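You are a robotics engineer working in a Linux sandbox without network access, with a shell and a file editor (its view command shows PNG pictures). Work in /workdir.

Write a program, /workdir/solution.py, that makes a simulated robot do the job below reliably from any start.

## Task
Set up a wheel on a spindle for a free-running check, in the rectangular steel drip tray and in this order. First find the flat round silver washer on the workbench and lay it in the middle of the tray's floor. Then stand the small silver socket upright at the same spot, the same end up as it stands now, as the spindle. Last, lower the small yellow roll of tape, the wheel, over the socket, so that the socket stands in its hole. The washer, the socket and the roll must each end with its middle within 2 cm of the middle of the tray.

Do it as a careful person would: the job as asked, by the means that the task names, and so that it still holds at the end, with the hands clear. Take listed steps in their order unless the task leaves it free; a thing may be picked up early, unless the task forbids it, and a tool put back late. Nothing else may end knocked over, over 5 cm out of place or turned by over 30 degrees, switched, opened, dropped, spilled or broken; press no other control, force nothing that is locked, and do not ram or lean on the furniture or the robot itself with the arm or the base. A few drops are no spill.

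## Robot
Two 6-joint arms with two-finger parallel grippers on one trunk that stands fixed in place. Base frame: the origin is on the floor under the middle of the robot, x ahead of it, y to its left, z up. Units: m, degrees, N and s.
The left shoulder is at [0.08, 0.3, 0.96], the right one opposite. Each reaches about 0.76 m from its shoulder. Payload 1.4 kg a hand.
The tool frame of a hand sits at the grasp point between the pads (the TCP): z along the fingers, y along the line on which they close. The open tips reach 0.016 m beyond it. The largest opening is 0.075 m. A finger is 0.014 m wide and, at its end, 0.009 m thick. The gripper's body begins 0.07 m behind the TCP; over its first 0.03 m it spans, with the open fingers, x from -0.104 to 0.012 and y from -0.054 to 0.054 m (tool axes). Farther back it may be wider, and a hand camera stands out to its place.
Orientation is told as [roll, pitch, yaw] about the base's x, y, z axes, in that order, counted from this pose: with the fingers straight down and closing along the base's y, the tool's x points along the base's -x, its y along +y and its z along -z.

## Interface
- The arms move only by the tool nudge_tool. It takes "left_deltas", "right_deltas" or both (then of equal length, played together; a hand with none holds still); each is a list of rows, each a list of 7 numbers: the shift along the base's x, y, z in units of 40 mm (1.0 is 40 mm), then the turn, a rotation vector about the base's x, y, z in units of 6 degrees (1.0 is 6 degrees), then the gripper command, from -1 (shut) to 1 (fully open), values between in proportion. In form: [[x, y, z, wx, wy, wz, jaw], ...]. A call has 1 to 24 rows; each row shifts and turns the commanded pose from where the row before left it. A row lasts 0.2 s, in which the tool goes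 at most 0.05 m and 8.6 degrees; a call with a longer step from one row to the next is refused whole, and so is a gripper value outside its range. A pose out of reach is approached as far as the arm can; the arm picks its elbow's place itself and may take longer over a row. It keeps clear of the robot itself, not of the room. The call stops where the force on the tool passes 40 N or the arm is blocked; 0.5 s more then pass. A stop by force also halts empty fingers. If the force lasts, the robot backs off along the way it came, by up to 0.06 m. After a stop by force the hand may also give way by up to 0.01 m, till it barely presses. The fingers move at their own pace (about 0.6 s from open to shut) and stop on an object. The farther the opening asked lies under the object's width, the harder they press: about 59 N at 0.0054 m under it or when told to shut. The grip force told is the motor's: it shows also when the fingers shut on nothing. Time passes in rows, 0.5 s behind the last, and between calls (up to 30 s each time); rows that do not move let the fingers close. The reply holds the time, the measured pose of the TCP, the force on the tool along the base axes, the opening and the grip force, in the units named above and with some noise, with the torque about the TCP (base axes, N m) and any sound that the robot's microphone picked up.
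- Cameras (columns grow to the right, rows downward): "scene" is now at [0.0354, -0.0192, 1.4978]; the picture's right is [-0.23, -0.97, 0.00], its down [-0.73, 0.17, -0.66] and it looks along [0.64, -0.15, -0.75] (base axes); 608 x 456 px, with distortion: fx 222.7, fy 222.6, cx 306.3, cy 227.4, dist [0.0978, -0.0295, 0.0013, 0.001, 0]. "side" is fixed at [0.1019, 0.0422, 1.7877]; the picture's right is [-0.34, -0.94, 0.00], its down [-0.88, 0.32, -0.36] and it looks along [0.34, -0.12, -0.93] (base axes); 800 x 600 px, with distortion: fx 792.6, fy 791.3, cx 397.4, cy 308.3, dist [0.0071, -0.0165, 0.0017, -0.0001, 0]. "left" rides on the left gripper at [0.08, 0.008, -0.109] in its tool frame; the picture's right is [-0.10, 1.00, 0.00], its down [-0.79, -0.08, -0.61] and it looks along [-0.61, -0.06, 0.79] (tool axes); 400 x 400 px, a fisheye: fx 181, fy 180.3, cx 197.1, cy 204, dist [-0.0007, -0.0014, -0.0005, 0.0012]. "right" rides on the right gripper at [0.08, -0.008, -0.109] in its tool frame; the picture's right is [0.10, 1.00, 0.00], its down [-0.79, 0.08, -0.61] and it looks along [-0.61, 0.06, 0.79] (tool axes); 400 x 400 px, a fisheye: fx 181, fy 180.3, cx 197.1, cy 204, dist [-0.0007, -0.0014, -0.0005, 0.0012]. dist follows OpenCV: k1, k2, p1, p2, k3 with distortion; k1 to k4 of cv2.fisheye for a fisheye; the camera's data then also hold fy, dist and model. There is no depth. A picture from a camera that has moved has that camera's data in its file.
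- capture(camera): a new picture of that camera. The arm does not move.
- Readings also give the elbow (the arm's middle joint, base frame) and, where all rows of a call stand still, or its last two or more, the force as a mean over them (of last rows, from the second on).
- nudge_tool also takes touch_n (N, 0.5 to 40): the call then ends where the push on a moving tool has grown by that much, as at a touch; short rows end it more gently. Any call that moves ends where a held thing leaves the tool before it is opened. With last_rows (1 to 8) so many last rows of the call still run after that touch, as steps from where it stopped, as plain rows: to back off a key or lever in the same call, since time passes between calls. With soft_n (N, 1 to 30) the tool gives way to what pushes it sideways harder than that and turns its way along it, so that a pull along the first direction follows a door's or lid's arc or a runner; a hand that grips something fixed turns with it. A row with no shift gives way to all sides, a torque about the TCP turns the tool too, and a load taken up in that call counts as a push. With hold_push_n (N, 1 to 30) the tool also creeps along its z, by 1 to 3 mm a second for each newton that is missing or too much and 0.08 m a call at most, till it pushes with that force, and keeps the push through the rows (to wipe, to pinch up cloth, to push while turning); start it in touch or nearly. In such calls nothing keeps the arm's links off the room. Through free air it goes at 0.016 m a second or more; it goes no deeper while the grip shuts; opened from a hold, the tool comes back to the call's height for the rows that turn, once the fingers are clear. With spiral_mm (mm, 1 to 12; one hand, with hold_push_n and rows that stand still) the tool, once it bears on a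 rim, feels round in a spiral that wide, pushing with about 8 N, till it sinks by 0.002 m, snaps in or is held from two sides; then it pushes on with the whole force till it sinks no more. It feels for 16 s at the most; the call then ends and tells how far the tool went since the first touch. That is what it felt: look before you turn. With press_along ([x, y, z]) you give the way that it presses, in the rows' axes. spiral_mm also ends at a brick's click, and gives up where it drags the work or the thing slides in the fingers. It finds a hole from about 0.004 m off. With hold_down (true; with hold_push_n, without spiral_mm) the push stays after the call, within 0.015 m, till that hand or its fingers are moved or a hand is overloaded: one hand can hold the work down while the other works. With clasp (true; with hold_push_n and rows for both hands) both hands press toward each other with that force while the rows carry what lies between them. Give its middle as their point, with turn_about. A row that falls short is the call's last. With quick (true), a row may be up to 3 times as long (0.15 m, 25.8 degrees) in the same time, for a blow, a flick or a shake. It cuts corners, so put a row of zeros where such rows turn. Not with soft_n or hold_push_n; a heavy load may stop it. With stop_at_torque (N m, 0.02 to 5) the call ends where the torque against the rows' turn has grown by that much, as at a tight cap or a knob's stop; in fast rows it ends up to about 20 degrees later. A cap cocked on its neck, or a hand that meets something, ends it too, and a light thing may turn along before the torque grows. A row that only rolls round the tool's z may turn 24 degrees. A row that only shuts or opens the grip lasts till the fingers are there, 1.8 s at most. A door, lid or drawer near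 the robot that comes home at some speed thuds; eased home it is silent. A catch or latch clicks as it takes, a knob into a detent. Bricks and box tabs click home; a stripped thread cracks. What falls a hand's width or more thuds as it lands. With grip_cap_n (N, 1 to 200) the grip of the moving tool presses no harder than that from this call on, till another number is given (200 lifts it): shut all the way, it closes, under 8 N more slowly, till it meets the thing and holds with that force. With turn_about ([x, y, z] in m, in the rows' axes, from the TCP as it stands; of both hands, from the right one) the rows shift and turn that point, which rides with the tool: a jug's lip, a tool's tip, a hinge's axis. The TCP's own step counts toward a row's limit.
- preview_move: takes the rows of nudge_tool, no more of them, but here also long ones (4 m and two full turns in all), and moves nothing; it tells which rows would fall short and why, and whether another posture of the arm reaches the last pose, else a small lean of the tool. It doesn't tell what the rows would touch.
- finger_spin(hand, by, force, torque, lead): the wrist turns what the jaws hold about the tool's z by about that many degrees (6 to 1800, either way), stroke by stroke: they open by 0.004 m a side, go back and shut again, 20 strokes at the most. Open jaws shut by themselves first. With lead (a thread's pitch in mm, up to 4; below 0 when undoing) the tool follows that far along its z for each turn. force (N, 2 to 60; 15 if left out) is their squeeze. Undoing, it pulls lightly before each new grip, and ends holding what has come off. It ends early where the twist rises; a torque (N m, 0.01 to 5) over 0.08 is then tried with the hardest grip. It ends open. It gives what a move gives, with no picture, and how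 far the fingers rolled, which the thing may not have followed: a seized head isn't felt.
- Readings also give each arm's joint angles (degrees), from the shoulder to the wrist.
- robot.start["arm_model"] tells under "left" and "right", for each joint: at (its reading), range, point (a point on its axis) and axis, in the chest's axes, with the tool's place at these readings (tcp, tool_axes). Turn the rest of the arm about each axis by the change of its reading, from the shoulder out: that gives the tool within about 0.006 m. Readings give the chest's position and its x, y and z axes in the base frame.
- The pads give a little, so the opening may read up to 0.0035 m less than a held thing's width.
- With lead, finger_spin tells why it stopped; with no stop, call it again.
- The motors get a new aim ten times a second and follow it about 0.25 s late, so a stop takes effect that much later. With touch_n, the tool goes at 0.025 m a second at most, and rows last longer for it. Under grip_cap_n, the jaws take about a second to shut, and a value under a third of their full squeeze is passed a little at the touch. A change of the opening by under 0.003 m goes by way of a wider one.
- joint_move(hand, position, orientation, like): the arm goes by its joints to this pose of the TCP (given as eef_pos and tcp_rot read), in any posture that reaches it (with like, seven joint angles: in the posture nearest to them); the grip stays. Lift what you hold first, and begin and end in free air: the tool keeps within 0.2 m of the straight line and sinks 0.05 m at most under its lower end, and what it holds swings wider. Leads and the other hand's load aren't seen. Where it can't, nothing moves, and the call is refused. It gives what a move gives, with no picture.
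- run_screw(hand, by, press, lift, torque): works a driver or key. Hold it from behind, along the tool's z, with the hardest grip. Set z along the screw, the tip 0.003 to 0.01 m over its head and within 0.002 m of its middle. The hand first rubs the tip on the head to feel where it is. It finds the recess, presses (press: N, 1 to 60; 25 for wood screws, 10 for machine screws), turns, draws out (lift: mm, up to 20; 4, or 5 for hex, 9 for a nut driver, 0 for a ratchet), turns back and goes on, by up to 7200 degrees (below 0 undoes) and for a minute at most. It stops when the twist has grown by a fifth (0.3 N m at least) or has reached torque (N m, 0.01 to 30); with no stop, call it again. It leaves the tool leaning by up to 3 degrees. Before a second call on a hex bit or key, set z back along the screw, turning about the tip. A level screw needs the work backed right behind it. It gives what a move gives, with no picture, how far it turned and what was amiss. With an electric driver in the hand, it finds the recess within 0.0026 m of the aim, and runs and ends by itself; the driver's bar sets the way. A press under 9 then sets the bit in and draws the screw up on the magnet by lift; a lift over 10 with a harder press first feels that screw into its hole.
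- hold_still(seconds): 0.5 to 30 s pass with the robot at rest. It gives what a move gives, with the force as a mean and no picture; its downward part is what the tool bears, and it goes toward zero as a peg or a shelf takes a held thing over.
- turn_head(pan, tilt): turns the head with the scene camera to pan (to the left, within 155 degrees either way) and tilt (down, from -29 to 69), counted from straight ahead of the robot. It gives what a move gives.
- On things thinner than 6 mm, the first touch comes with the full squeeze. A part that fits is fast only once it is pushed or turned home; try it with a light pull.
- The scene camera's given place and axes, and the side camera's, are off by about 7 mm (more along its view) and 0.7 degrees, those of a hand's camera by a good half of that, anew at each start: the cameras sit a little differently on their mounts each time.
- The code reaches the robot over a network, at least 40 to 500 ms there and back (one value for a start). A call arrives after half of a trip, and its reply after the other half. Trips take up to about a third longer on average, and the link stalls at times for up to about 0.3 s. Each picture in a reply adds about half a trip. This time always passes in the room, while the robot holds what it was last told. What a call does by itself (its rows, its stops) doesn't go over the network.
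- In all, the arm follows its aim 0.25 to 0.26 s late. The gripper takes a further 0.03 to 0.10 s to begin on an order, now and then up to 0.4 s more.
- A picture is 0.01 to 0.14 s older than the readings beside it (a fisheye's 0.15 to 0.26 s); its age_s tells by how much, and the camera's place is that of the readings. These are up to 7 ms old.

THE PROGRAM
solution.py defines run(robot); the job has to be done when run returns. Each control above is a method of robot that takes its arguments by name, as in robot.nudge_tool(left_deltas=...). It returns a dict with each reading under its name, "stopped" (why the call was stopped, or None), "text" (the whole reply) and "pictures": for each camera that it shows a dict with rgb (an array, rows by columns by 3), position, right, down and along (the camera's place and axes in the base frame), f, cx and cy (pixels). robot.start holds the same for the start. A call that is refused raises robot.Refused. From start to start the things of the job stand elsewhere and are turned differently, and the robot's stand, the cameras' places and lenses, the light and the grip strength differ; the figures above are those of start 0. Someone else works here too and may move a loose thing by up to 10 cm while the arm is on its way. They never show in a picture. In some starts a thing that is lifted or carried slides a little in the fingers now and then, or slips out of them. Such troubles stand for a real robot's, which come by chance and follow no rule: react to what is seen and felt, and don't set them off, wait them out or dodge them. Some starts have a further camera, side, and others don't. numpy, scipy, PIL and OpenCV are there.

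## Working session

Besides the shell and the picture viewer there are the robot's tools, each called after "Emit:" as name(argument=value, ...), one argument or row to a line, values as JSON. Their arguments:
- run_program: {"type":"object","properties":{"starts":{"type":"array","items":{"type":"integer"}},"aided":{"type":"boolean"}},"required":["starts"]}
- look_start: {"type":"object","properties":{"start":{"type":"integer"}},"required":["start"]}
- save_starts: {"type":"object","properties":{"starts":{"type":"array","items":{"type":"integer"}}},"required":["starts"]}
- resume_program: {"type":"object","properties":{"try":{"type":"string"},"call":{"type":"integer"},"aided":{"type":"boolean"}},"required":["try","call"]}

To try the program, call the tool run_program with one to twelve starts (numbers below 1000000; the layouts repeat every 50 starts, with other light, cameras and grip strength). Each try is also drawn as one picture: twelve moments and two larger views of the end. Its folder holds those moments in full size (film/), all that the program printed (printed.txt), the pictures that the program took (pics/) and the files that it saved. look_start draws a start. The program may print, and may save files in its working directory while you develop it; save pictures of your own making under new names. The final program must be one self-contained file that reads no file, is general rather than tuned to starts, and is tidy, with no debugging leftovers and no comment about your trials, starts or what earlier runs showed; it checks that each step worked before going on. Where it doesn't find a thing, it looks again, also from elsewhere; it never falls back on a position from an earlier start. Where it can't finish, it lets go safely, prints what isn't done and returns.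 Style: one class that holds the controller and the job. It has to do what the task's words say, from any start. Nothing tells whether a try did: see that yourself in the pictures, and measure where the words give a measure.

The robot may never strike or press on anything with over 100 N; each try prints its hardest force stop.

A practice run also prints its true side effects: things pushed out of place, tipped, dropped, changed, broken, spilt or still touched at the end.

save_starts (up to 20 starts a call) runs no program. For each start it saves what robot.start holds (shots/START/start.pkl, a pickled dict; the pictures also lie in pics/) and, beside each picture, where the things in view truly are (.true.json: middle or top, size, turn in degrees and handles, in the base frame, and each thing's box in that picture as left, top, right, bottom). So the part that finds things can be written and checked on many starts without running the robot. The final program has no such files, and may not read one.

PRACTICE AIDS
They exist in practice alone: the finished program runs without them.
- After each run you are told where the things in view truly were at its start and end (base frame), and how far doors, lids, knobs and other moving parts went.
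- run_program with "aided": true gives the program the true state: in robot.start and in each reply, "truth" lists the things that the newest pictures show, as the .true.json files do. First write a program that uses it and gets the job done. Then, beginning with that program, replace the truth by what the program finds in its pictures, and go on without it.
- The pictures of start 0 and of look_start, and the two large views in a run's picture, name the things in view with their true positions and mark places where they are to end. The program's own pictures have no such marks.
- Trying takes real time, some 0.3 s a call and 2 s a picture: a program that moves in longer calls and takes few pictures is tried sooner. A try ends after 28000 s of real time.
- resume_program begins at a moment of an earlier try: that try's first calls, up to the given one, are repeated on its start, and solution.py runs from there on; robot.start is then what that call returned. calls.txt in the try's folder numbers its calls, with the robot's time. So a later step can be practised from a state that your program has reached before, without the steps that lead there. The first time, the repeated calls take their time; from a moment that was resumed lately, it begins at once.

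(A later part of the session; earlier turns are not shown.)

View /workdir/v/m1.png

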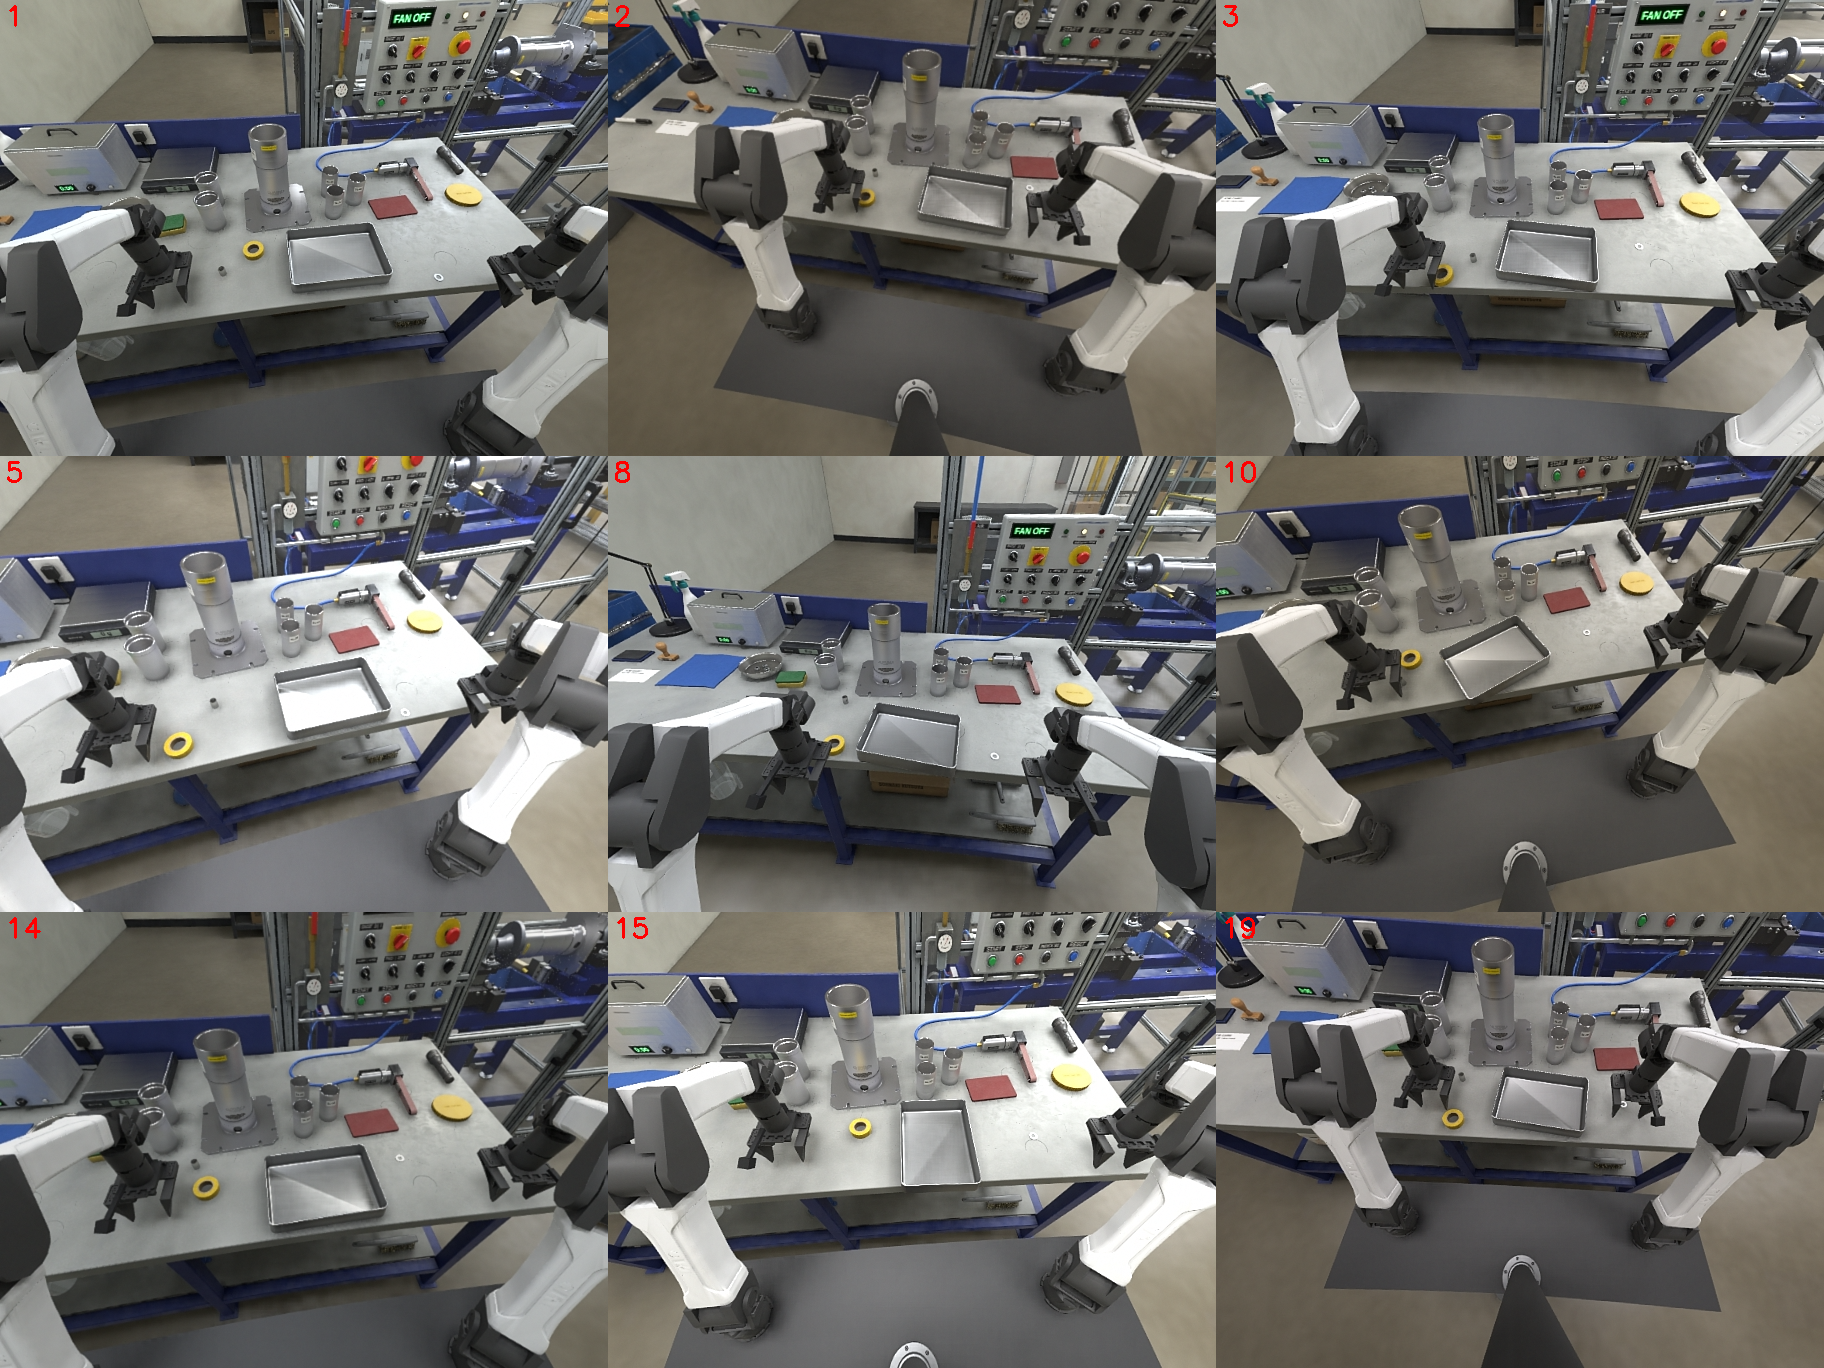

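View /workdir/v/m2.png

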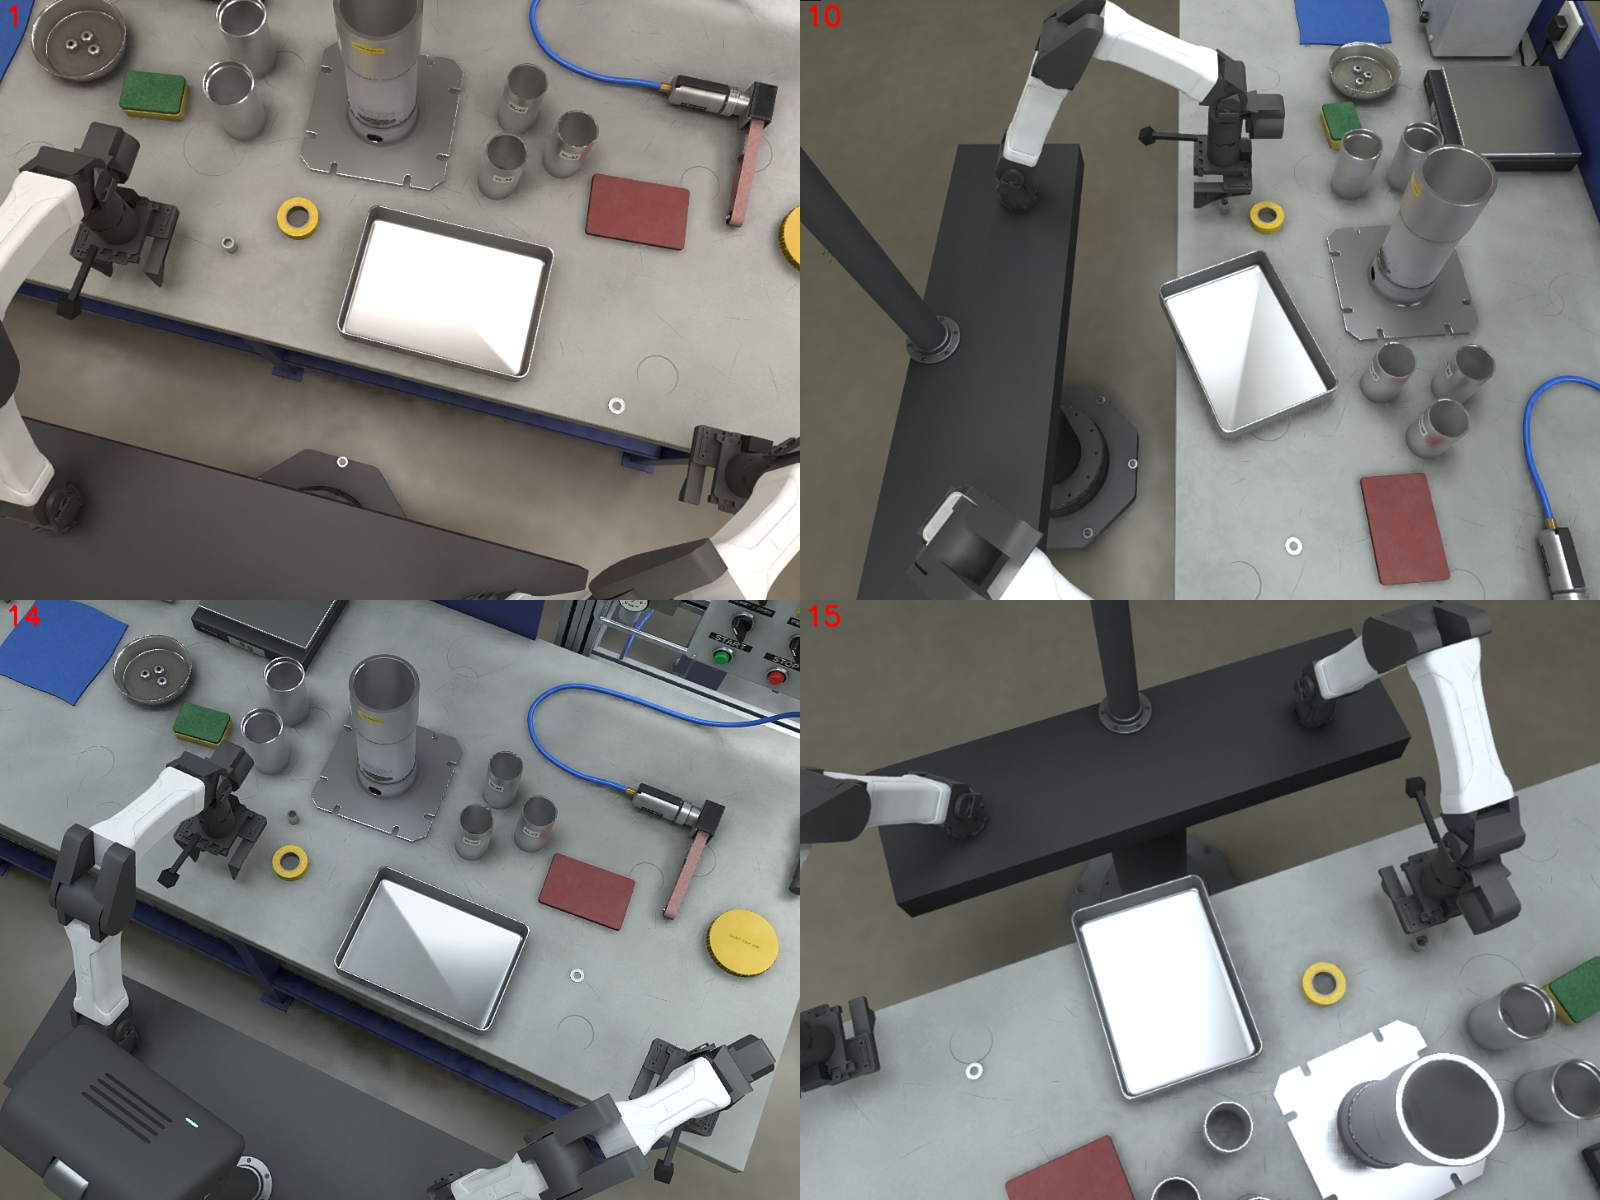

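View /workdir/v/m3.png

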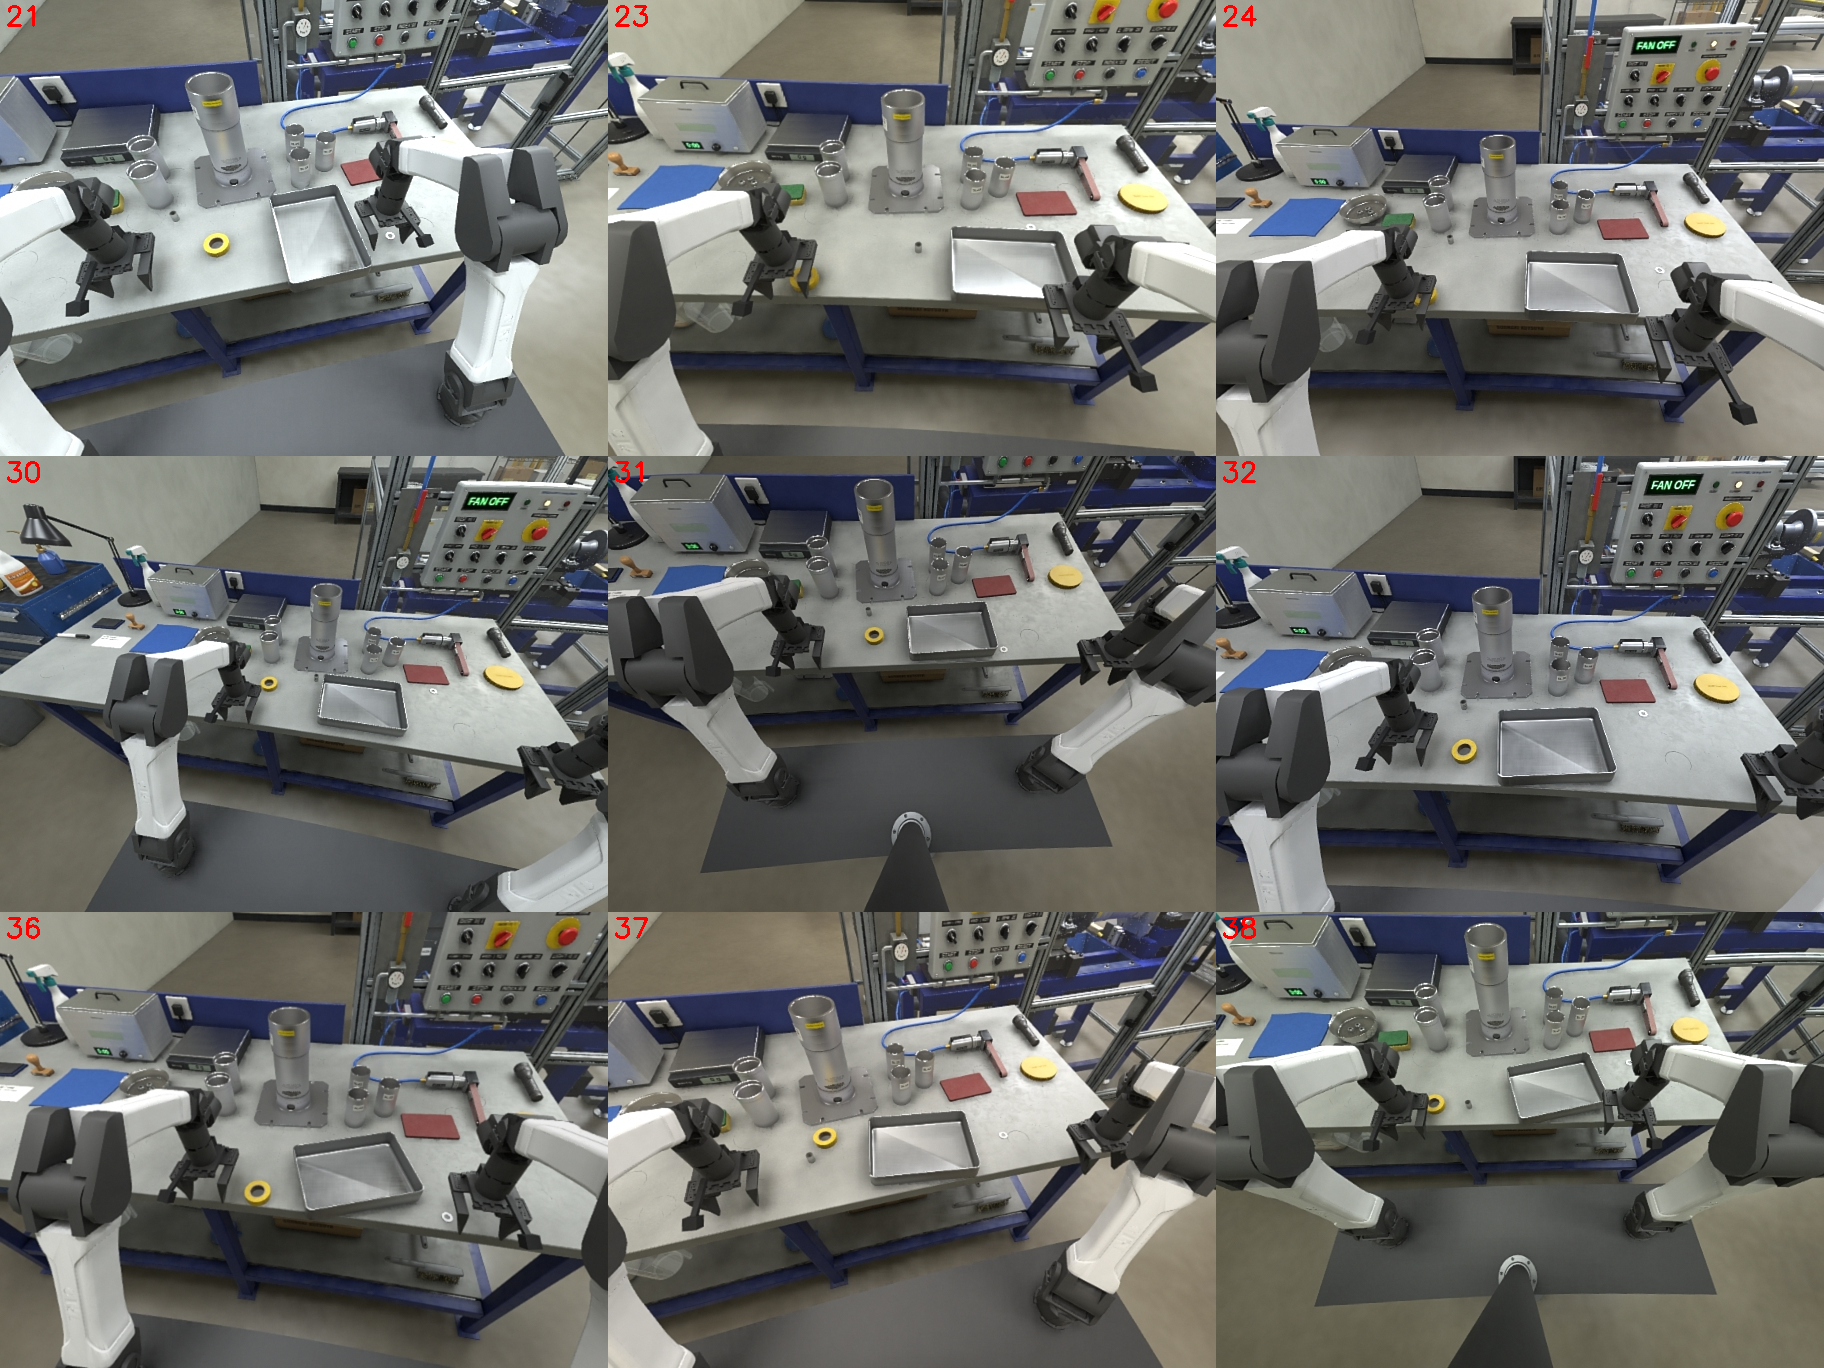

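```bash
cd /workdir; cat > geo.py <<'E'
import numpy as np, cv2, pickle, json
from scipy.spatial.transform import Rotation as Rot
def project(c,P,R=None,pos=None):
    if R is None: R=np.array([c['right'],c['down'],c['along']])
    if pos is None: pos=np.array(c['position'])
    q=(np.asarray(P,float)-pos)@R.T
    d=np.array(c['dist'])
    if c['model']=='fisheye':
        r=np.hypot(q[...,0],q[...,1])+1e-12
        th=np.arctan2(r,q[...,2]); t2=th*th
        td=th*(1+t2*(d[0]+t2*(d[1]+t2*(d[2]+t2*d[3]))))
        x=q[...,0]/r*td; y=q[...,1]/r*td
    else:
        a=q[...,0]/q[...,2]; b=q[...,1]/q[...,2]; r2=a*a+b*b
        k=1+r2*(d[0]+r2*(d[1]+r2*d[4]))
        x=a*k+2*d[2]*a*b+d[3]*(r2+2*a*a); y=b*k+d[2]*(r2+2*b*b)+2*d[3]*a*b
    return np.stack([c['f']*x+c['cx'],c['fy']*y+c['cy']],-1)
def load(s): return pickle.load(open(f'shots/{s}/start.pkl','rb'))
def truth(s,cam): return json.load(open(f'shots/{s}/pics/000_{cam}.true.json'))['things']
E
cat > t1.py <<'E'
from geo import *
ims=[]
for s,cam in [(3,'left'),(10,'left'),(15,'left'),(19,'right'),(21,'right'),(28,'left')]:
    d=load(s); c=d['pictures'][cam]; im=cv2.resize(c['rgb'],None,fx=1.5,fy=1.5,interpolation=cv2.INTER_CUBIC)
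    for t in truth(s,cam):
        if 'box' in t and t['name'] in('washer','socket','insulating tape','drip tray'):
            b=(np.array(t['box'])*1.5).astype(int); cv2.rectangle(im,tuple(b[:2]),tuple(b[2:]),(255,0,255),1)
            p=(project(c,t['centre'])+.5)*1.5; cv2.drawMarker(im,tuple(p.astype(int)),(0,255,0),0,8)
    ims.append(im)
cv2.imwrite('v/a.png',np.vstack([np.hstack(ims[:3]),np.hstack(ims[3:])])[...,::-1])
E
python3 t1.py; cat shots/1/pics/000_scene.true.json | head -c 900; python3 - <<'E'
from geo import *
for s in range(0,40,4):
    d=load(s)
    for cam in ['left','right']:
        c=d['pictures'][cam]; print(s,cam,c['f'],c['cx'],c['cy'],c['rgb'].shape,c['position']-d[cam+'_eef_pos'],c['along'])
    print(d['pictures']['scene']['position'],d['pictures']['scene']['rgb'].shape)
E
```

```text
{"time_s": 0.0, "things": [{"name": "washer", "centre": [0.395, -0.43, 0.851], "size": [0.024, 0.024, 0.003], "yaw": 107.0, "tilt": 0, "foot_top_z": [0.85, 0.853], "box": [434, 274, 444, 282]}, {"name": "drip tray", "top": [0.49, -0.15, 0.854], "size": [0.274, 0.194], "yaw": -90.0}, {"name": "socket", "centre": [0.484, 0.182, 0.864], "size": [0.019, 0.018, 0.028], "yaw": 112.0, "tilt": 0, "foot_top_z": [0.85, 0.878], "box": [217, 266, 227, 277]}, {"name": "insulating tape", "centre": [0.552, 0.095, 0.859], "size": [0.062, 0.062, 0.019], "yaw": -126.0, "tilt": 0, "foot_top_z": [0.85, 0.869], "box": [243, 241, 264, 260]}, {"name": "sponge", "centre": [0.69, 0.37, 0.866], "corners": [[0.726, 0.33, 0.853], [0.713, 0.419, 0.853], [0.654, 0.41, 0.867], [0.667, 0.321, 0.879]], "top_z": 0.882, "box": [158, 213, 187, 238]}, {"name": "filter bowl", "centre": [0.69, 0.225, 0.91], "size": [0.074, 0.0 left 181.0 197.1 204.0 (400, 400, 3) [-0.0804  0.0089  0.1096] [ 0.6107 -0.0648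 -0.7892]
0 right 181.0 197.1 204.0 (400, 400, 3) [-0.0802 -0.0078  0.1096] [ 0.61    0.0617 -0.79  ]
[ 0.0354 -0.0192  1.4978] (456, 608, 3)
4 left 181.0 197.1 204.0 (400, 400, 3) [-0.08    0.0075  0.1092] [ 0.6124 -0.0585 -0.7884]
4 right 181.0 197.1 204.0 (400, 400, 3) [-0.0792 -0.0084  0.1102] [ 0.6008  0.0629 -0.7969]
[0.0292 0.0019 1.4872] (456, 608, 3)
8 left 181.0 197.1 204.0 (400, 400, 3) [-0.079   0.0084  0.1097] [ 0.6046 -0.0651 -0.7939]
8 right 181.0 197.1 204.0 (400, 400, 3) [-0.0803 -0.007   0.109 ] [ 0.6113  0.052  -0.7896]
[0.0458 0.0075 1.5129] (456, 608, 3)
12 left 181.0 197.1 204.0 (400, 400, 3) [-0.0787  0.0077  0.1104] [ 0.5991 -0.0632 -0.7982]
12 right 181.0 197.1 204.0 (400, 400, 3) [-0.0806 -0.008   0.1094] [ 0.6108  0.0584 -0.7897]
[ 0.0347 -0.003   1.4938] (456, 608, 3)
16 left 181.0 197.1 204.0 (400, 400, 3) [-0.0796  0.0073  0.1097] [ 0.61   -0.0561 -0.7904]
16 right 181.0 197.1 204.0 (400, 400, 3) [-0.0784 -0.0073  0.1106] [ 0.5991  0.052  -0.799 ]
[0.0258 0.0066 1.4839] (456, 608, 3)
20 left 181.0 197.1 204.0 (400, 400, 3) [-0.0805  0.0072  0.1097] [ 0.6074 -0.0598 -0.7921]
20 right 181.0 197.1 204.0 (400, 400, 3) [-0.0806 -0.006   0.1093] [ 0.6108  0.0476 -0.7903]
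[ 0.0288 -0.0052  1.4868] (456, 608, 3)
24 left 181.0 197.1 204.0 (400, 400, 3) [-0.0799  0.0063  0.1097] [ 0.6091 -0.0534 -0.7914]
24 right 181.0 197.1 204.0 (400, 400, 3) [-0.0809 -0.0073  0.1093] [ 0.6107  0.0524 -0.7901]
[0.0443 0.0028 1.5092] (456, 608, 3)
28 left 181.0 197.1 204.0 (400, 400, 3) [-0.08    0.008   0.1093] [ 0.609  -0.0554 -0.7912]
28 right 181.0 197.1 204.0 (400, 400, 3) [-0.0795 -0.0075  0.1093] [ 0.6086  0.0561 -0.7915]
[0.0225 0.0174 1.4825] (456, 608, 3)
32 left 181.0 197.1 204.0 (400, 400, 3) [-0.0814  0.0083  0.1086] [ 0.6177 -0.06   -0.7841]
32 right 181.0 197.1 204.0 (400, 400, 3) [-0.0801 -0.0052  0.1091] [ 0.6121  0.0429 -0.7897]
[0.0413 0.004  1.5037] (456, 608, 3)
36 left 181.0 197.1 204.0 (400, 400, 3) [-0.0817  0.0092  0.1087] [ 0.6175 -0.0644 -0.7839]
36 right 181.0 197.1 204.0 (400, 400, 3) [-0.0811 -0.0069  0.1088] [ 0.6162  0.054  -0.7857]
[0.0393 0.0121 1.5016] (456, 608, 3)
```

View /workdir/v/a.png

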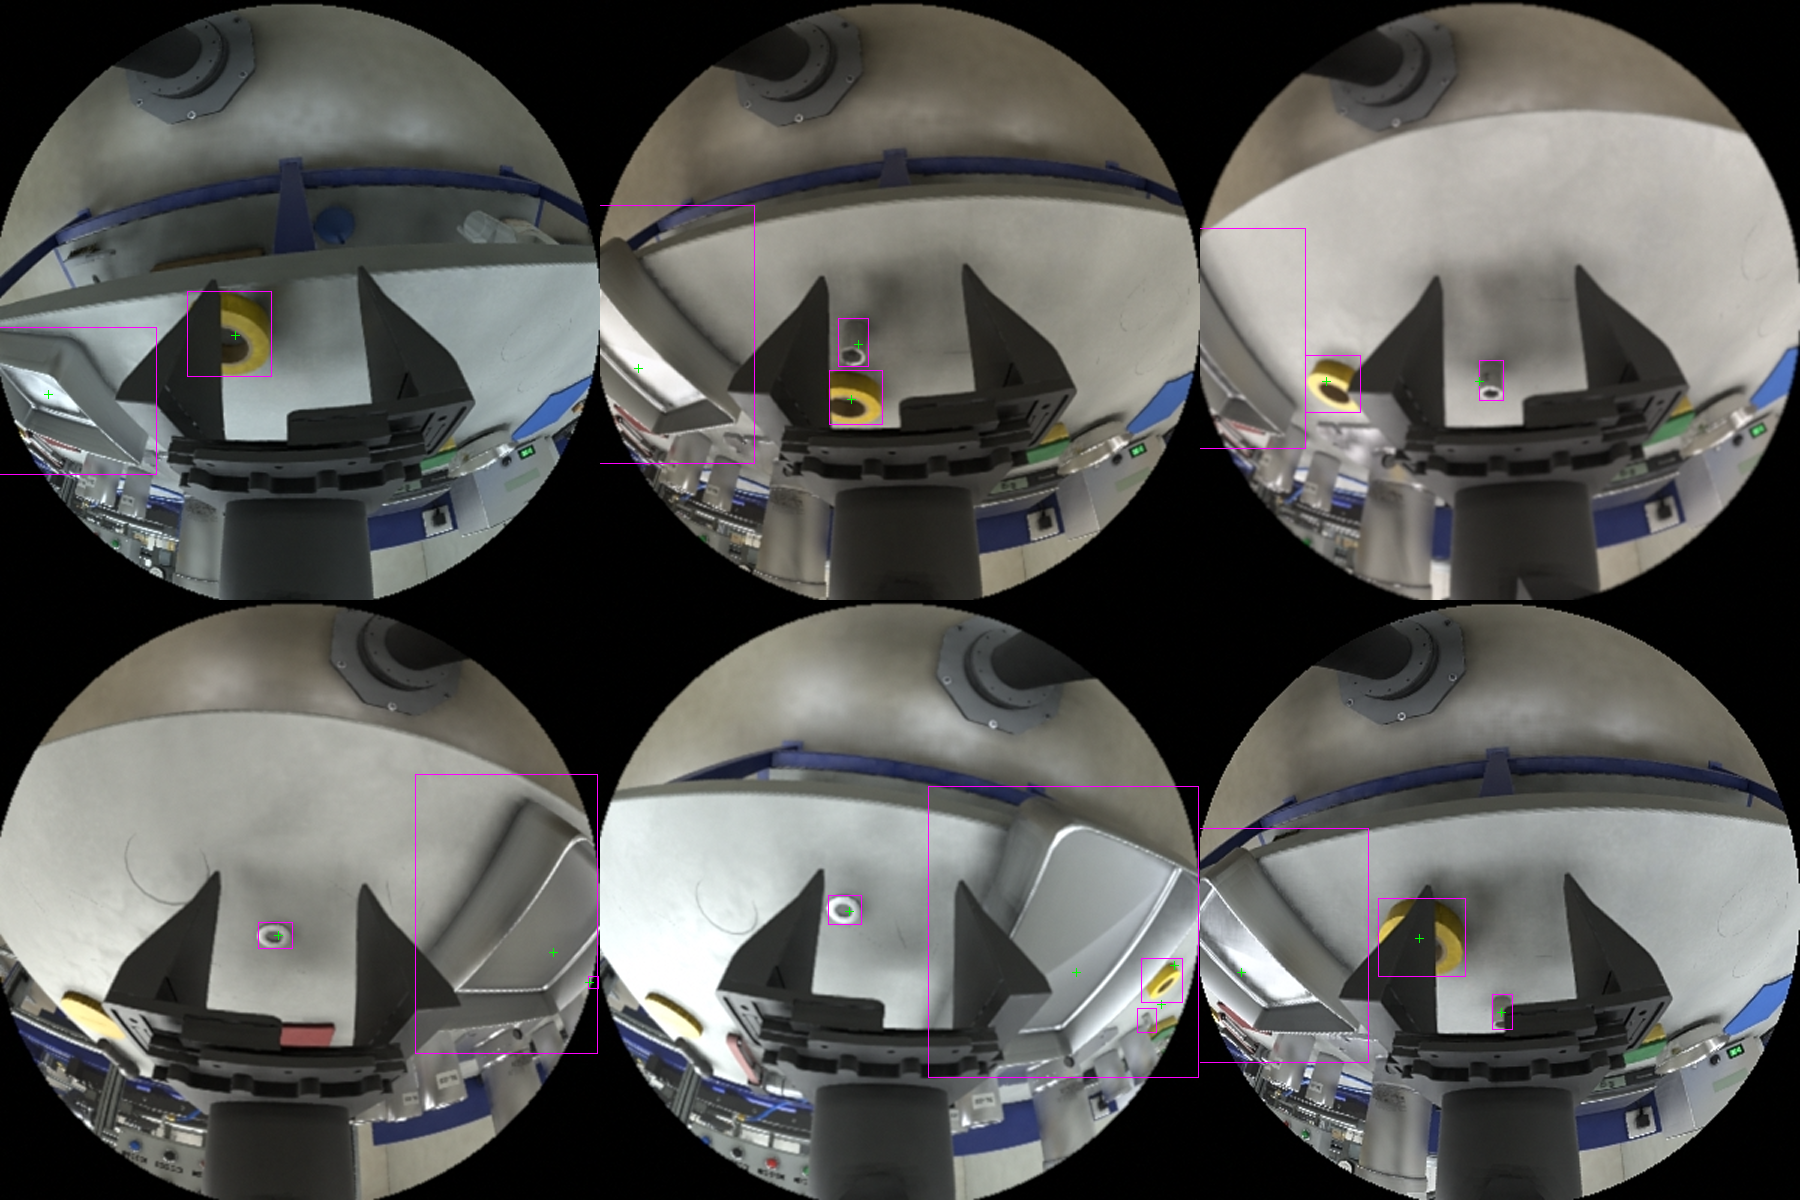

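```bash
cd /workdir; cat >> geo.py <<'E'
from scipy.optimize import least_squares
def corners(t):
    s=np.array(t['size'])/2; a=np.radians(t['yaw'])
    Rz=Rot.from_euler('z',a).as_matrix()
    return np.array(t['centre'])+np.array([[i,j,k] for i in(-1,1) for j in(-1,1) for k in(-1,1)])*s@Rz.T
def truepose(c,things,verbose=False):
    R0=np.array([c['right'],c['down'],c['along']]); p0=np.array(c['position'])
    ts=[t for t in things if 'box' in t and 'size' in t and len(t['size'])==3 and t.get('tilt',0)==0]
    def res(x):
        R=R0@Rot.from_rotvec(x[:3]).as_matrix().T; o=[]
        for t in ts:
            uv=project(c,corners(t),R,p0+x[3:])
            o+=list(np.r_[uv.min(0),uv.max(0)]-t['box'])
        return np.r_[o,x[3:]*20,x[:3]*2]
    r=least_squares(res,np.zeros(6),loss='soft_l1',f_scale=0.5)
    return r.x,np.median(np.abs(r.fun[:-6])) if ts else 9,len(ts)
E
cat > t2.py <<'E'
from geo import *
np.set_printoptions(precision=1,suppress=True,linewidth=200)
for s in range(0,24):
    d=load(s); o=f'{s:2d}'
    for cam in ['left','right','scene']:
        c=d['pictures'][cam]
        x,e,n=truepose(c,truth(s,cam))
        o+=f" | {cam[0]} rot {np.degrees(x[:3])} cam {x[3:]*1e3}"
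        if cam!='scene':
            v=np.array(d[cam+'_eef_pos'])-c['position']
            o+=f" tcp {(x[3:]+Rot.from_rotvec(x[:3]).apply(v)-v)*1e3}"
        o+=f" e{e:.1f} n{n}"
    print(o)
E
python3 t2.py
```

```text
 0 | l rot [1.8 4.7 4.8] cam [-6.6 -9.7 27.7] tcp [-15.6   0.2  21.3] e4.8 n6 | r rot [2.8 1.3 1.2] cam [  8.1 -16.4  -1.9] tcp [ 5.3 -9.4 -3.2] e2.7 n6 | s rot [-0.4  0.9 -0. ] cam [6.5 1.9 5.6] e1.2 n9
 1 | l rot [-3.9  0.6 -0.5] cam [ -0.7  44.7 -22. ] tcp [ -1.9  36.5 -21.8] e0.9 n3 | r rot [ 4.5  0.2 -1.1] cam [ 78.  148.5 -42.7] tcp [ 77.8 155.6 -42.2] e1.8 n3 | s rot [ 0.5 -0.   0.4] cam [-3.7 -6.8 -1.3] e2.0 n7
 2 | l rot [ 7.4 12.8 14.6] cam [-44.2 -60.4 156.8] tcp [-72.4 -28.3 142.9] e3.5 n6 | r rot [-0.9  3.9  1.6] cam [10.2 -8.1  6.9] tcp [ 2.4 -7.6  1.5] e5.7 n8 | s rot [ 0.3  0.5 -0.2] cam [-14.1  -1.   13.2] e0.9 n9
 3 | l rot [2.8 3.3 1.8] cam [-58.   21.9  75.7] tcp [-64.4  29.9  71. ] e2.2 n4 | r rot [4.7 4.  4. ] cam [ 60.9   1.6 -33.1] tcp [ 52.1  15.9 -37.3] e3.5 n3 | s rot [0.5 1.  0.2] cam [-16.   -2.   15.1] e1.0 n7
 4 | l rot [-1.7  8.8 -0.3] cam [-23.1   3.5  74.6] tcp [-40.8  -0.2  63.9] e8.1 n5 | r rot [ 1.7 -0.2 -4.2] cam [6.1 5.3 3. ] tcp [7.1 2.6 3.5] e2.5 n8 | s rot [-0.6 -0.3  0.1] cam [-20.7  -1.   16.8] e1.0 n8
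 5 | l rot [-1.4  2.9 -6.6] cam [-0.1 36.2 20.5] tcp [-7.1 24.6 16.9] e4.6 n6 | r rot [6.  6.  0.3] cam [ 13.5 -28.6   4.2] tcp [  1.7 -16.5  -2.4] e2.1 n5 | s rot [-1.1 -0.6 -0.2] cam [-16.6   9.6   4.9] e1.1 n9
 6 | l rot [  2.7  13.7 -10.3] cam [73.5 32.9 77.6] tcp [43.  26.9 61.5] e1.2 n3 | r rot [-0.3 -2.  -2. ] cam [-6.9  6.  -6.1] tcp [-2.8  2.6 -3.2] e0.4 n4 | s rot [-1.2 -0.2 -0.2] cam [-11.7  12.4  -5. ] e0.7 n5
 7 | l rot [2.3 2.5 4.3] cam [-20.8 -34.2  29.3] tcp [-25.2 -23.9  25.8] e4.7 n8 | r rot [-0.5  5.2  1.7] cam [  2.3 -10.8  28.8] tcp [-8.1 -9.4 21.9] e3.9 n9 | s rot [-0.8 -0.4  0.3] cam [-19.8  15.5   8.1] e0.9 n9
 8 | l rot [ 7.1 -0.2 11. ] cam [-64.  -68.4  49.8] tcp [-64.9 -39.6  50.8] e0.3 n2 | r rot [3.2 5.6 2.4] cam [44.6  3.7 -4. ] tcp [ 33.2  13.1 -10.6] e0.2 n2 | s rot [-2.5 -2.3 -0.7] cam [-22.3  18.9 -11.4] e1.1 n4
 9 | l rot [ 2.5  4.  -1.8] cam [-44.9  56.7  81. ] tcp [-53.   59.2  75.4] e3.5 n4 | r rot [5.5 9.7 2.6] cam [ 40.6 -41.   19.9] tcp [ 20.6 -26.7   9.2] e2.9 n5 | s rot [-0.2  1.4  0.1] cam [-7.5 -6.4 17.9] e1.0 n8
10 | l rot [2.7 4.3 3.6] cam [-55.6   0.2  76.6] tcp [-63.8  10.3  70.7] e5.2 n5 | r rot [-3.1  9.5 -2.2] cam [-166.7  -24.4  106.3] tcp [-185.7  -33.4   94.2] e9.7 n4 | s rot [-0.5 -0.1 -0.1] cam [-14.5  16.1  13.7] e1.4 n8
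11 | l rot [1.4 2.5 1.2] cam [-34.1  -9.6  32.6] tcp [-38.8  -5.4  29. ] e0.5 n3 | r rot [ 7.  13.   5.4] cam [ 42.8 -46.6  16.2] tcp [ 14.9 -26.1   2.9] e1.6 n3 | s rot [-1.1  0.  -0.2] cam [-6.7  7.   3.8] e1.0 n6
12 | l rot [2.6 5.2 5.5] cam [-86.8 -25.7  89.7] tcp [-97.1 -13.4  82.9] e2.0 n6 | r rot [-0.7  1.8  3.2] cam [ 3.4 -7.9  7.5] tcp [-0.7 -4.8  4.8] e3.2 n8 | s rot [-0.7 -0.9 -0.5] cam [-23.8  19.5   1.1] e1.1 n9
13 | l rot [-0.4  5.2 -3.7] cam [-14.2  11.1  38.6] tcp [-25.    5.5  31.9] e4.3 n8 | r rot [4.7 3.  3.2] cam [12.8 -5.8 -0.3] tcp [ 6.2  7.6 -3.3] e3.7 n7 | s rot [-0.   0.   0.3] cam [-9.5  3.9 -0.4] e1.2 n8
14 | l rot [-2.4 -6.   1.3] cam [-19.2  -1.  -26.2] tcp [ -8.   -3.6 -16.8] e5.5 n6 | r rot [ 5.4 16.7  0.8] cam [ 19.4 -77.6  98.2] tcp [-14.4 -65.8  80.5] e3.7 n5 | s rot [0.  0.8 0.6] cam [ 6.3 -2.3 12.2] e2.3 n9
15 | l rot [-0.5  0.6 -3.4] cam [-22.1   8.2  19.8] tcp [-23.8   2.5  19.2] e6.2 n6 | r rot [10.7 20.6  2.8] cam [ 82.9 -23.   41.3] tcp [38.9  2.1 23.5] e3.4 n4 | s rot [-0.9  1.1 -0.1] cam [-3.7 18.4 25.6] e1.5 n8
16 | l rot [ 0.4 -2.4 -0.6] cam [-14.5   2.3  -5.9] tcp [-10.1   2.3  -2.6] e4.3 n9 | r rot [-0.7 -0.5  1.8] cam [-13.7  -1.4  21.3] tcp [-13.   -0.2  21.8] e3.8 n9 | s rot [-0.2 -0.7 -0.4] cam [-13.7   5.7  12.5] e1.1 n8
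17 | l rot [ 0.6  3.1 10. ] cam [-55.9 -43.   75.6] tcp [-61.6 -28.4  71.4] e4.1 n6 | r rot [-0.5  2.8  1. ] cam [ 5.9 -6.6  3.4] tcp [ 0.3 -6.3 -0.5] e3.4 n9 | s rot [-1.2 -0.5 -0.4] cam [-24.9   9.2  -3.2] e1.2 n8
18 | l rot [ 3.  -1.5  2.4] cam [-21.5 -30.3  13.2] tcp [-18.5 -21.1  15.1] e6.2 n5 | r rot [ 8.6 11.   8.5] cam [ 83.7 -26.7 -28.8] tcp [ 58.8   0.7 -38.8] e4.1 n3 | s rot [-0.4 -1.1 -1.2] cam [-16.5   9.5 -10.3] e0.9 n7
19 | l rot [ 0.5  2.9 -2. ] cam [0.5 2.3 6.9] tcp [-5.5  0.6  2.9] e5.3 n11 | r rot [ 2.3 -5.   1.5] cam [ 10.9 -11.1 -37.2] tcp [ 19.8  -4.7 -29.5] e5.0 n10 | s rot [-0.3  0.2  0.4] cam [-5.7 -5.3 31.6] e0.9 n11
20 | l rot [-1.2  8.2  0.4] cam [ 2.7  5.4 50.7] tcp [-13.7   3.4  40.5] e0.6 n3 | r rot [ 7.   3.3 -3.1] cam [-14.8  18.5  -6.6] tcp [-20.7  27.9  -9.8] e3.2 n4 | s rot [-0.9  0.3  0.1] cam [-5.5 20.4 -2.4] e0.5 n6
21 | l rot [-1.3 -1.6  0. ] cam [-16.2  11.2   1.4] tcp [-13.2   8.7   3.9] e5.9 n8 | r rot [0.2 2.9 3.7] cam [ 4.8 -6.4  8.7] tcp [-1.5 -0.9  4.8] e3.0 n10 | s rot [-0.6  0.6 -0.4] cam [-2.8  2.6  6.2] e1.3 n11
22 | l rot [1.3 9.9 3.8] cam [-68.2  38.8 113.6] tcp [-87.8  46.2 101.1] e6.2 n6 | r rot [1.7 4.7 3.2] cam [  9.1 -14.1   6.1] tcp [-0.8 -6.7  0.2] e6.9 n8 | s rot [0.5 0.5 0.7] cam [-3.5 -4.6  4.4] e0.9 n9
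23 | l rot [3.8 4.2 6.5] cam [-29.6 -24.   71.5] tcp [-37.9  -7.9  65.9] e0.7 n3 | r rot [1.1 0.8 1.4] cam [14.6 -9.7  4.6] tcp [12.8 -5.6  3.6] e1.6 n4 | s rot [1.1 2.3 0.7] cam [ 33.  -16.   26.3] e0.9 n5
```

```bash
cd /workdir; cat > t3.py <<'E'
from geo import *
for s in range(0,40):
    T={}
    for cam in ['scene','side','left','right']:
        for t in truth(s,cam):
            if 'centre' in t and t['name'] in('sponge','filter housing','filter bowl','metal sleeve'): T[(t['name'][:8],tuple(t['centre']))]=t
    print(s,sorted(T))
    if s==2: print([t for k,t in T.items() if k[0]=='filter h'])
E
python3 t3.py | cut -c1-260 | head -24; python3 - <<'E'
from geo import *
np.set_printoptions(precision=1,suppress=True,linewidth=200)
for s,cam in [(19,'right'),(21,'right'),(2,'side')]:
    c=load(s)['pictures'][cam]
    for t in truth(s,cam):
        if 'box' in t and 'size' in t:
            uv=project(c,corners(t)); print(s,t['name'],t['box'],np.r_[uv.min(0),uv.max(0)]-t['box'])
E
```

```text
0 [('filter b', (0.69, 0.225, 0.91)), ('filter b', (0.8, 0.24, 0.91)), ('metal sl', (0.69, -0.185, 0.905)), ('metal sl', (0.75, -0.275, 0.905)), ('sponge', (0.69, 0.37, 0.866))]
1 [('filter b', (0.69, 0.225, 0.91)), ('filter b', (0.8, 0.24, 0.91)), ('sponge', (0.69, 0.37, 0.866))]
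2 [('filter b', (0.69, 0.325, 0.91)), ('filter b', (0.8, 0.34, 0.91)), ('filter h', (0.755, 0.115, 0.995)), ('metal sl', (0.69, -0.085, 0.905)), ('metal sl', (0.75, -0.175, 0.905)), ('sponge', (0.69, 0.47, 0.866))]
[{'name': 'filter housing', 'centre': [0.755, 0.115, 0.995], 'size': [0.228, 0.228, 0.29], 'yaw': -86.0, 'tilt': 0, 'foot_top_z': [0.85, 1.14], 'box': [262, 273, 394, 402]}]
3 [('filter b', (0.74, 0.325, 0.91)), ('filter h', (0.805, 0.115, 0.995)), ('sponge', (0.74, 0.47, 0.866))]
4 [('filter b', (0.69, 0.325, 0.91)), ('filter b', (0.8, 0.34, 0.91)), ('filter h', (0.755, 0.115, 0.995)), ('metal sl', (0.69, -0.085, 0.905)), ('sponge', (0.69, 0.47, 0.866))]
5 [('filter b', (0.69, 0.275, 0.91)), ('filter b', (0.8, 0.29, 0.91)), ('filter h', (0.755, 0.065, 0.995)), ('sponge', (0.69, 0.42, 0.866))]
6 [('filter b', (0.74, 0.275, 0.91)), ('sponge', (0.74, 0.42, 0.866))]
7 [('filter b', (0.69, 0.375, 0.91)), ('filter b', (0.8, 0.39, 0.91)), ('filter h', (0.755, 0.165, 0.995)), ('metal sl', (0.69, -0.035, 0.905)), ('metal sl', (0.75, -0.125, 0.905)), ('sponge', (0.69, 0.52, 0.866))]
8 []
9 [('filter b', (0.69, 0.325, 0.91)), ('filter b', (0.8, 0.34, 0.91)), ('filter h', (0.755, 0.115, 0.995)), ('sponge', (0.69, 0.47, 0.866))]
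10 [('filter b', (0.69, 0.325, 0.91)), ('filter b', (0.8, 0.34, 0.91)), ('filter h', (0.755, 0.115, 0.995)), ('sponge', (0.69, 0.47, 0.866))]
11 [('filter b', (0.69, 0.325, 0.91)), ('sponge', (0.69, 0.47, 0.866))]
12 [('filter b', (0.69, 0.325, 0.91)), ('filter b', (0.8, 0.34, 0.91)), ('filter h', (0.755, 0.115, 0.995)), ('metal sl', (0.69, -0.085, 0.905)), ('metal sl', (0.75, -0.175, 0.905)), ('sponge', (0.69, 0.47, 0.866))]
13 [('filter b', (0.64, 0.325, 0.91)), ('filter b', (0.75, 0.34, 0.91)), ('filter h', (0.705, 0.115, 0.995)), ('sponge', (0.64, 0.47, 0.866))]
14 [('filter b', (0.64, 0.325, 0.91)), ('filter b', (0.75, 0.34, 0.91)), ('filter h', (0.705, 0.115, 0.995)), ('sponge', (0.64, 0.47, 0.866))]
15 [('filter b', (0.64, 0.325, 0.91)), ('filter b', (0.75, 0.34, 0.91)), ('filter h', (0.705, 0.115, 0.995)), ('sponge', (0.64, 0.47, 0.866))]
16 [('filter b', (0.69, 0.375, 0.91)), ('filter b', (0.8, 0.39, 0.91)), ('filter h', (0.755, 0.165, 0.995)), ('metal sl', (0.69, -0.035, 0.905)), ('metal sl', (0.75, -0.125, 0.905)), ('sponge', (0.69, 0.52, 0.866))]
17 [('filter b', (0.74, 0.375, 0.91)), ('filter h', (0.805, 0.165, 0.995)), ('metal sl', (0.74, -0.035, 0.905)), ('metal sl', (0.8, -0.125, 0.905)), ('sponge', (0.74, 0.52, 0.866))]
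18 [('filter b', (0.74, 0.375, 0.91)), ('filter h', (0.805, 0.165, 0.995)), ('sponge', (0.74, 0.52, 0.866))]
19 [('filter b', (0.64, 0.325, 0.91)), ('filter b', (0.75, 0.34, 0.91)), ('filter h', (0.705, 0.115, 0.995)), ('metal sl', (0.64, -0.085, 0.905)), ('metal sl', (0.7, -0.175, 0.905)), ('metal sl', (0.755, -0.09, 0.905)), ('sponge', (0.64, 0.47, 0.866))]
20 [('filter b', (0.69, 0.275, 0.91)), ('sponge', (0.69, 0.42, 0.866))]
21 [('filter b', (0.69, 0.275, 0.91)), ('filter b', (0.8, 0.29, 0.91)), ('filter h', (0.755, 0.065, 0.995)), ('metal sl', (0.69, -0.135, 0.905)), ('metal sl', (0.75, -0.225, 0.905)), ('metal sl', (0.805, -0.14, 0.905)), ('sponge', (0.69, 0.42, 0.866))]
22 [('filter b', (0.69, 0.325, 0.91)), ('filter b', (0.8, 0.34, 0.91)), ('filter h', (0.755, 0.115, 0.995)), ('metal sl', (0.69, -0.085, 0.905)), ('metal sl', (0.75, -0.175, 0.905)), ('sponge', (0.69, 0.47, 0.866))]
19 washer [172, 215, 195, 232] [-1.3 -3.3  4.5  1.8]
19 socket [392, 251, 399, 259] [-4.7 -3.4 -1.6  2. ]
19 filter bowl [358, 258, 398, 320] [  8.9   5.8   6.9 -10.1]
19 drip tray [277, 116, 398, 302] [-12.8  13.5  32.5 -12.1]
19 metal sleeve [266, 281, 325, 344] [ 3.6  1.6 -8.3  0.6]
19 metal sleeve [233, 332, 261, 350] [-10.  -32.7   1.4   3.8]
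19 filter bowl [342, 270, 391, 329] [ 7.4 11.9 -7.3 -6. ]
19 filter housing [264, 258, 397, 401] [18.2  6.6 17.   3. ]
19 dust cap [39, 258, 85, 294] [-7.5 -2.2  7.2  4.7]
19 metal sleeve [253, 300, 292, 349] [-5.   5.7 -5.8  3.6]
21 washer [152, 197, 174, 216] [ 0.2 -0.2  4.3  0.9]
21 socket [358, 272, 371, 288] [ 10.2  -9.1   8.  -12.3]
21 insulating tape [361, 239, 388, 268] [  5.6  -9.    9.2 -11.8]
21 drip tray [219, 124, 399, 318] [ 7.4 -5.  18.9 -6.9]
21 filter bowl [332, 271, 388, 336] [ 18.3  -0.7   0.8 -19.5]
21 metal sleeve [235, 311, 278, 353] [  8.6 -19.5   5.4  -5. ]
21 filter bowl [316, 289, 367, 343] [ 18.   -2.1   1.2 -15.6]
21 filter housing [239, 270, 380, 405] [24.1  2.8 10.6  5.3]
21 metal sleeve [230, 333, 249, 357] [ -2.9 -22.8  11.9  -3.9]
21 steel parts dish [365, 276, 394, 304] [  2.2 -13.2  11.3  -8.9]
2 washer [618, 250, 638, 269] [-5.5 -9.5  1.3 -2.4]
2 socket [209, 181, 228, 201] [-4.5 -4.9  1.7  0.6]
2 insulating tape [179, 248, 221, 299] [-17.6  -7.6   4.4   2.1]
2 drip tray [322, 190, 581, 401] [-2.5 -5.8  0.2 -3.1]
2 filter bowl [126, 30, 211, 124] [-8.8 -6.2  4.9  4.2]
2 metal sleeve [465, 109, 524, 184] [-2.6 -4.3 -2.1 -5. ]
2 metal sleeve [541, 77, 608, 154] [-5.7 -8.6  0.3 -1.6]
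2 filter bowl [151, -1, 219, 44] [-23.3 -62.    4.8   4.8]
2 filter housing [252, -1, 444, 177] [ -58.7 -158.7   15.6   -1.8]
```

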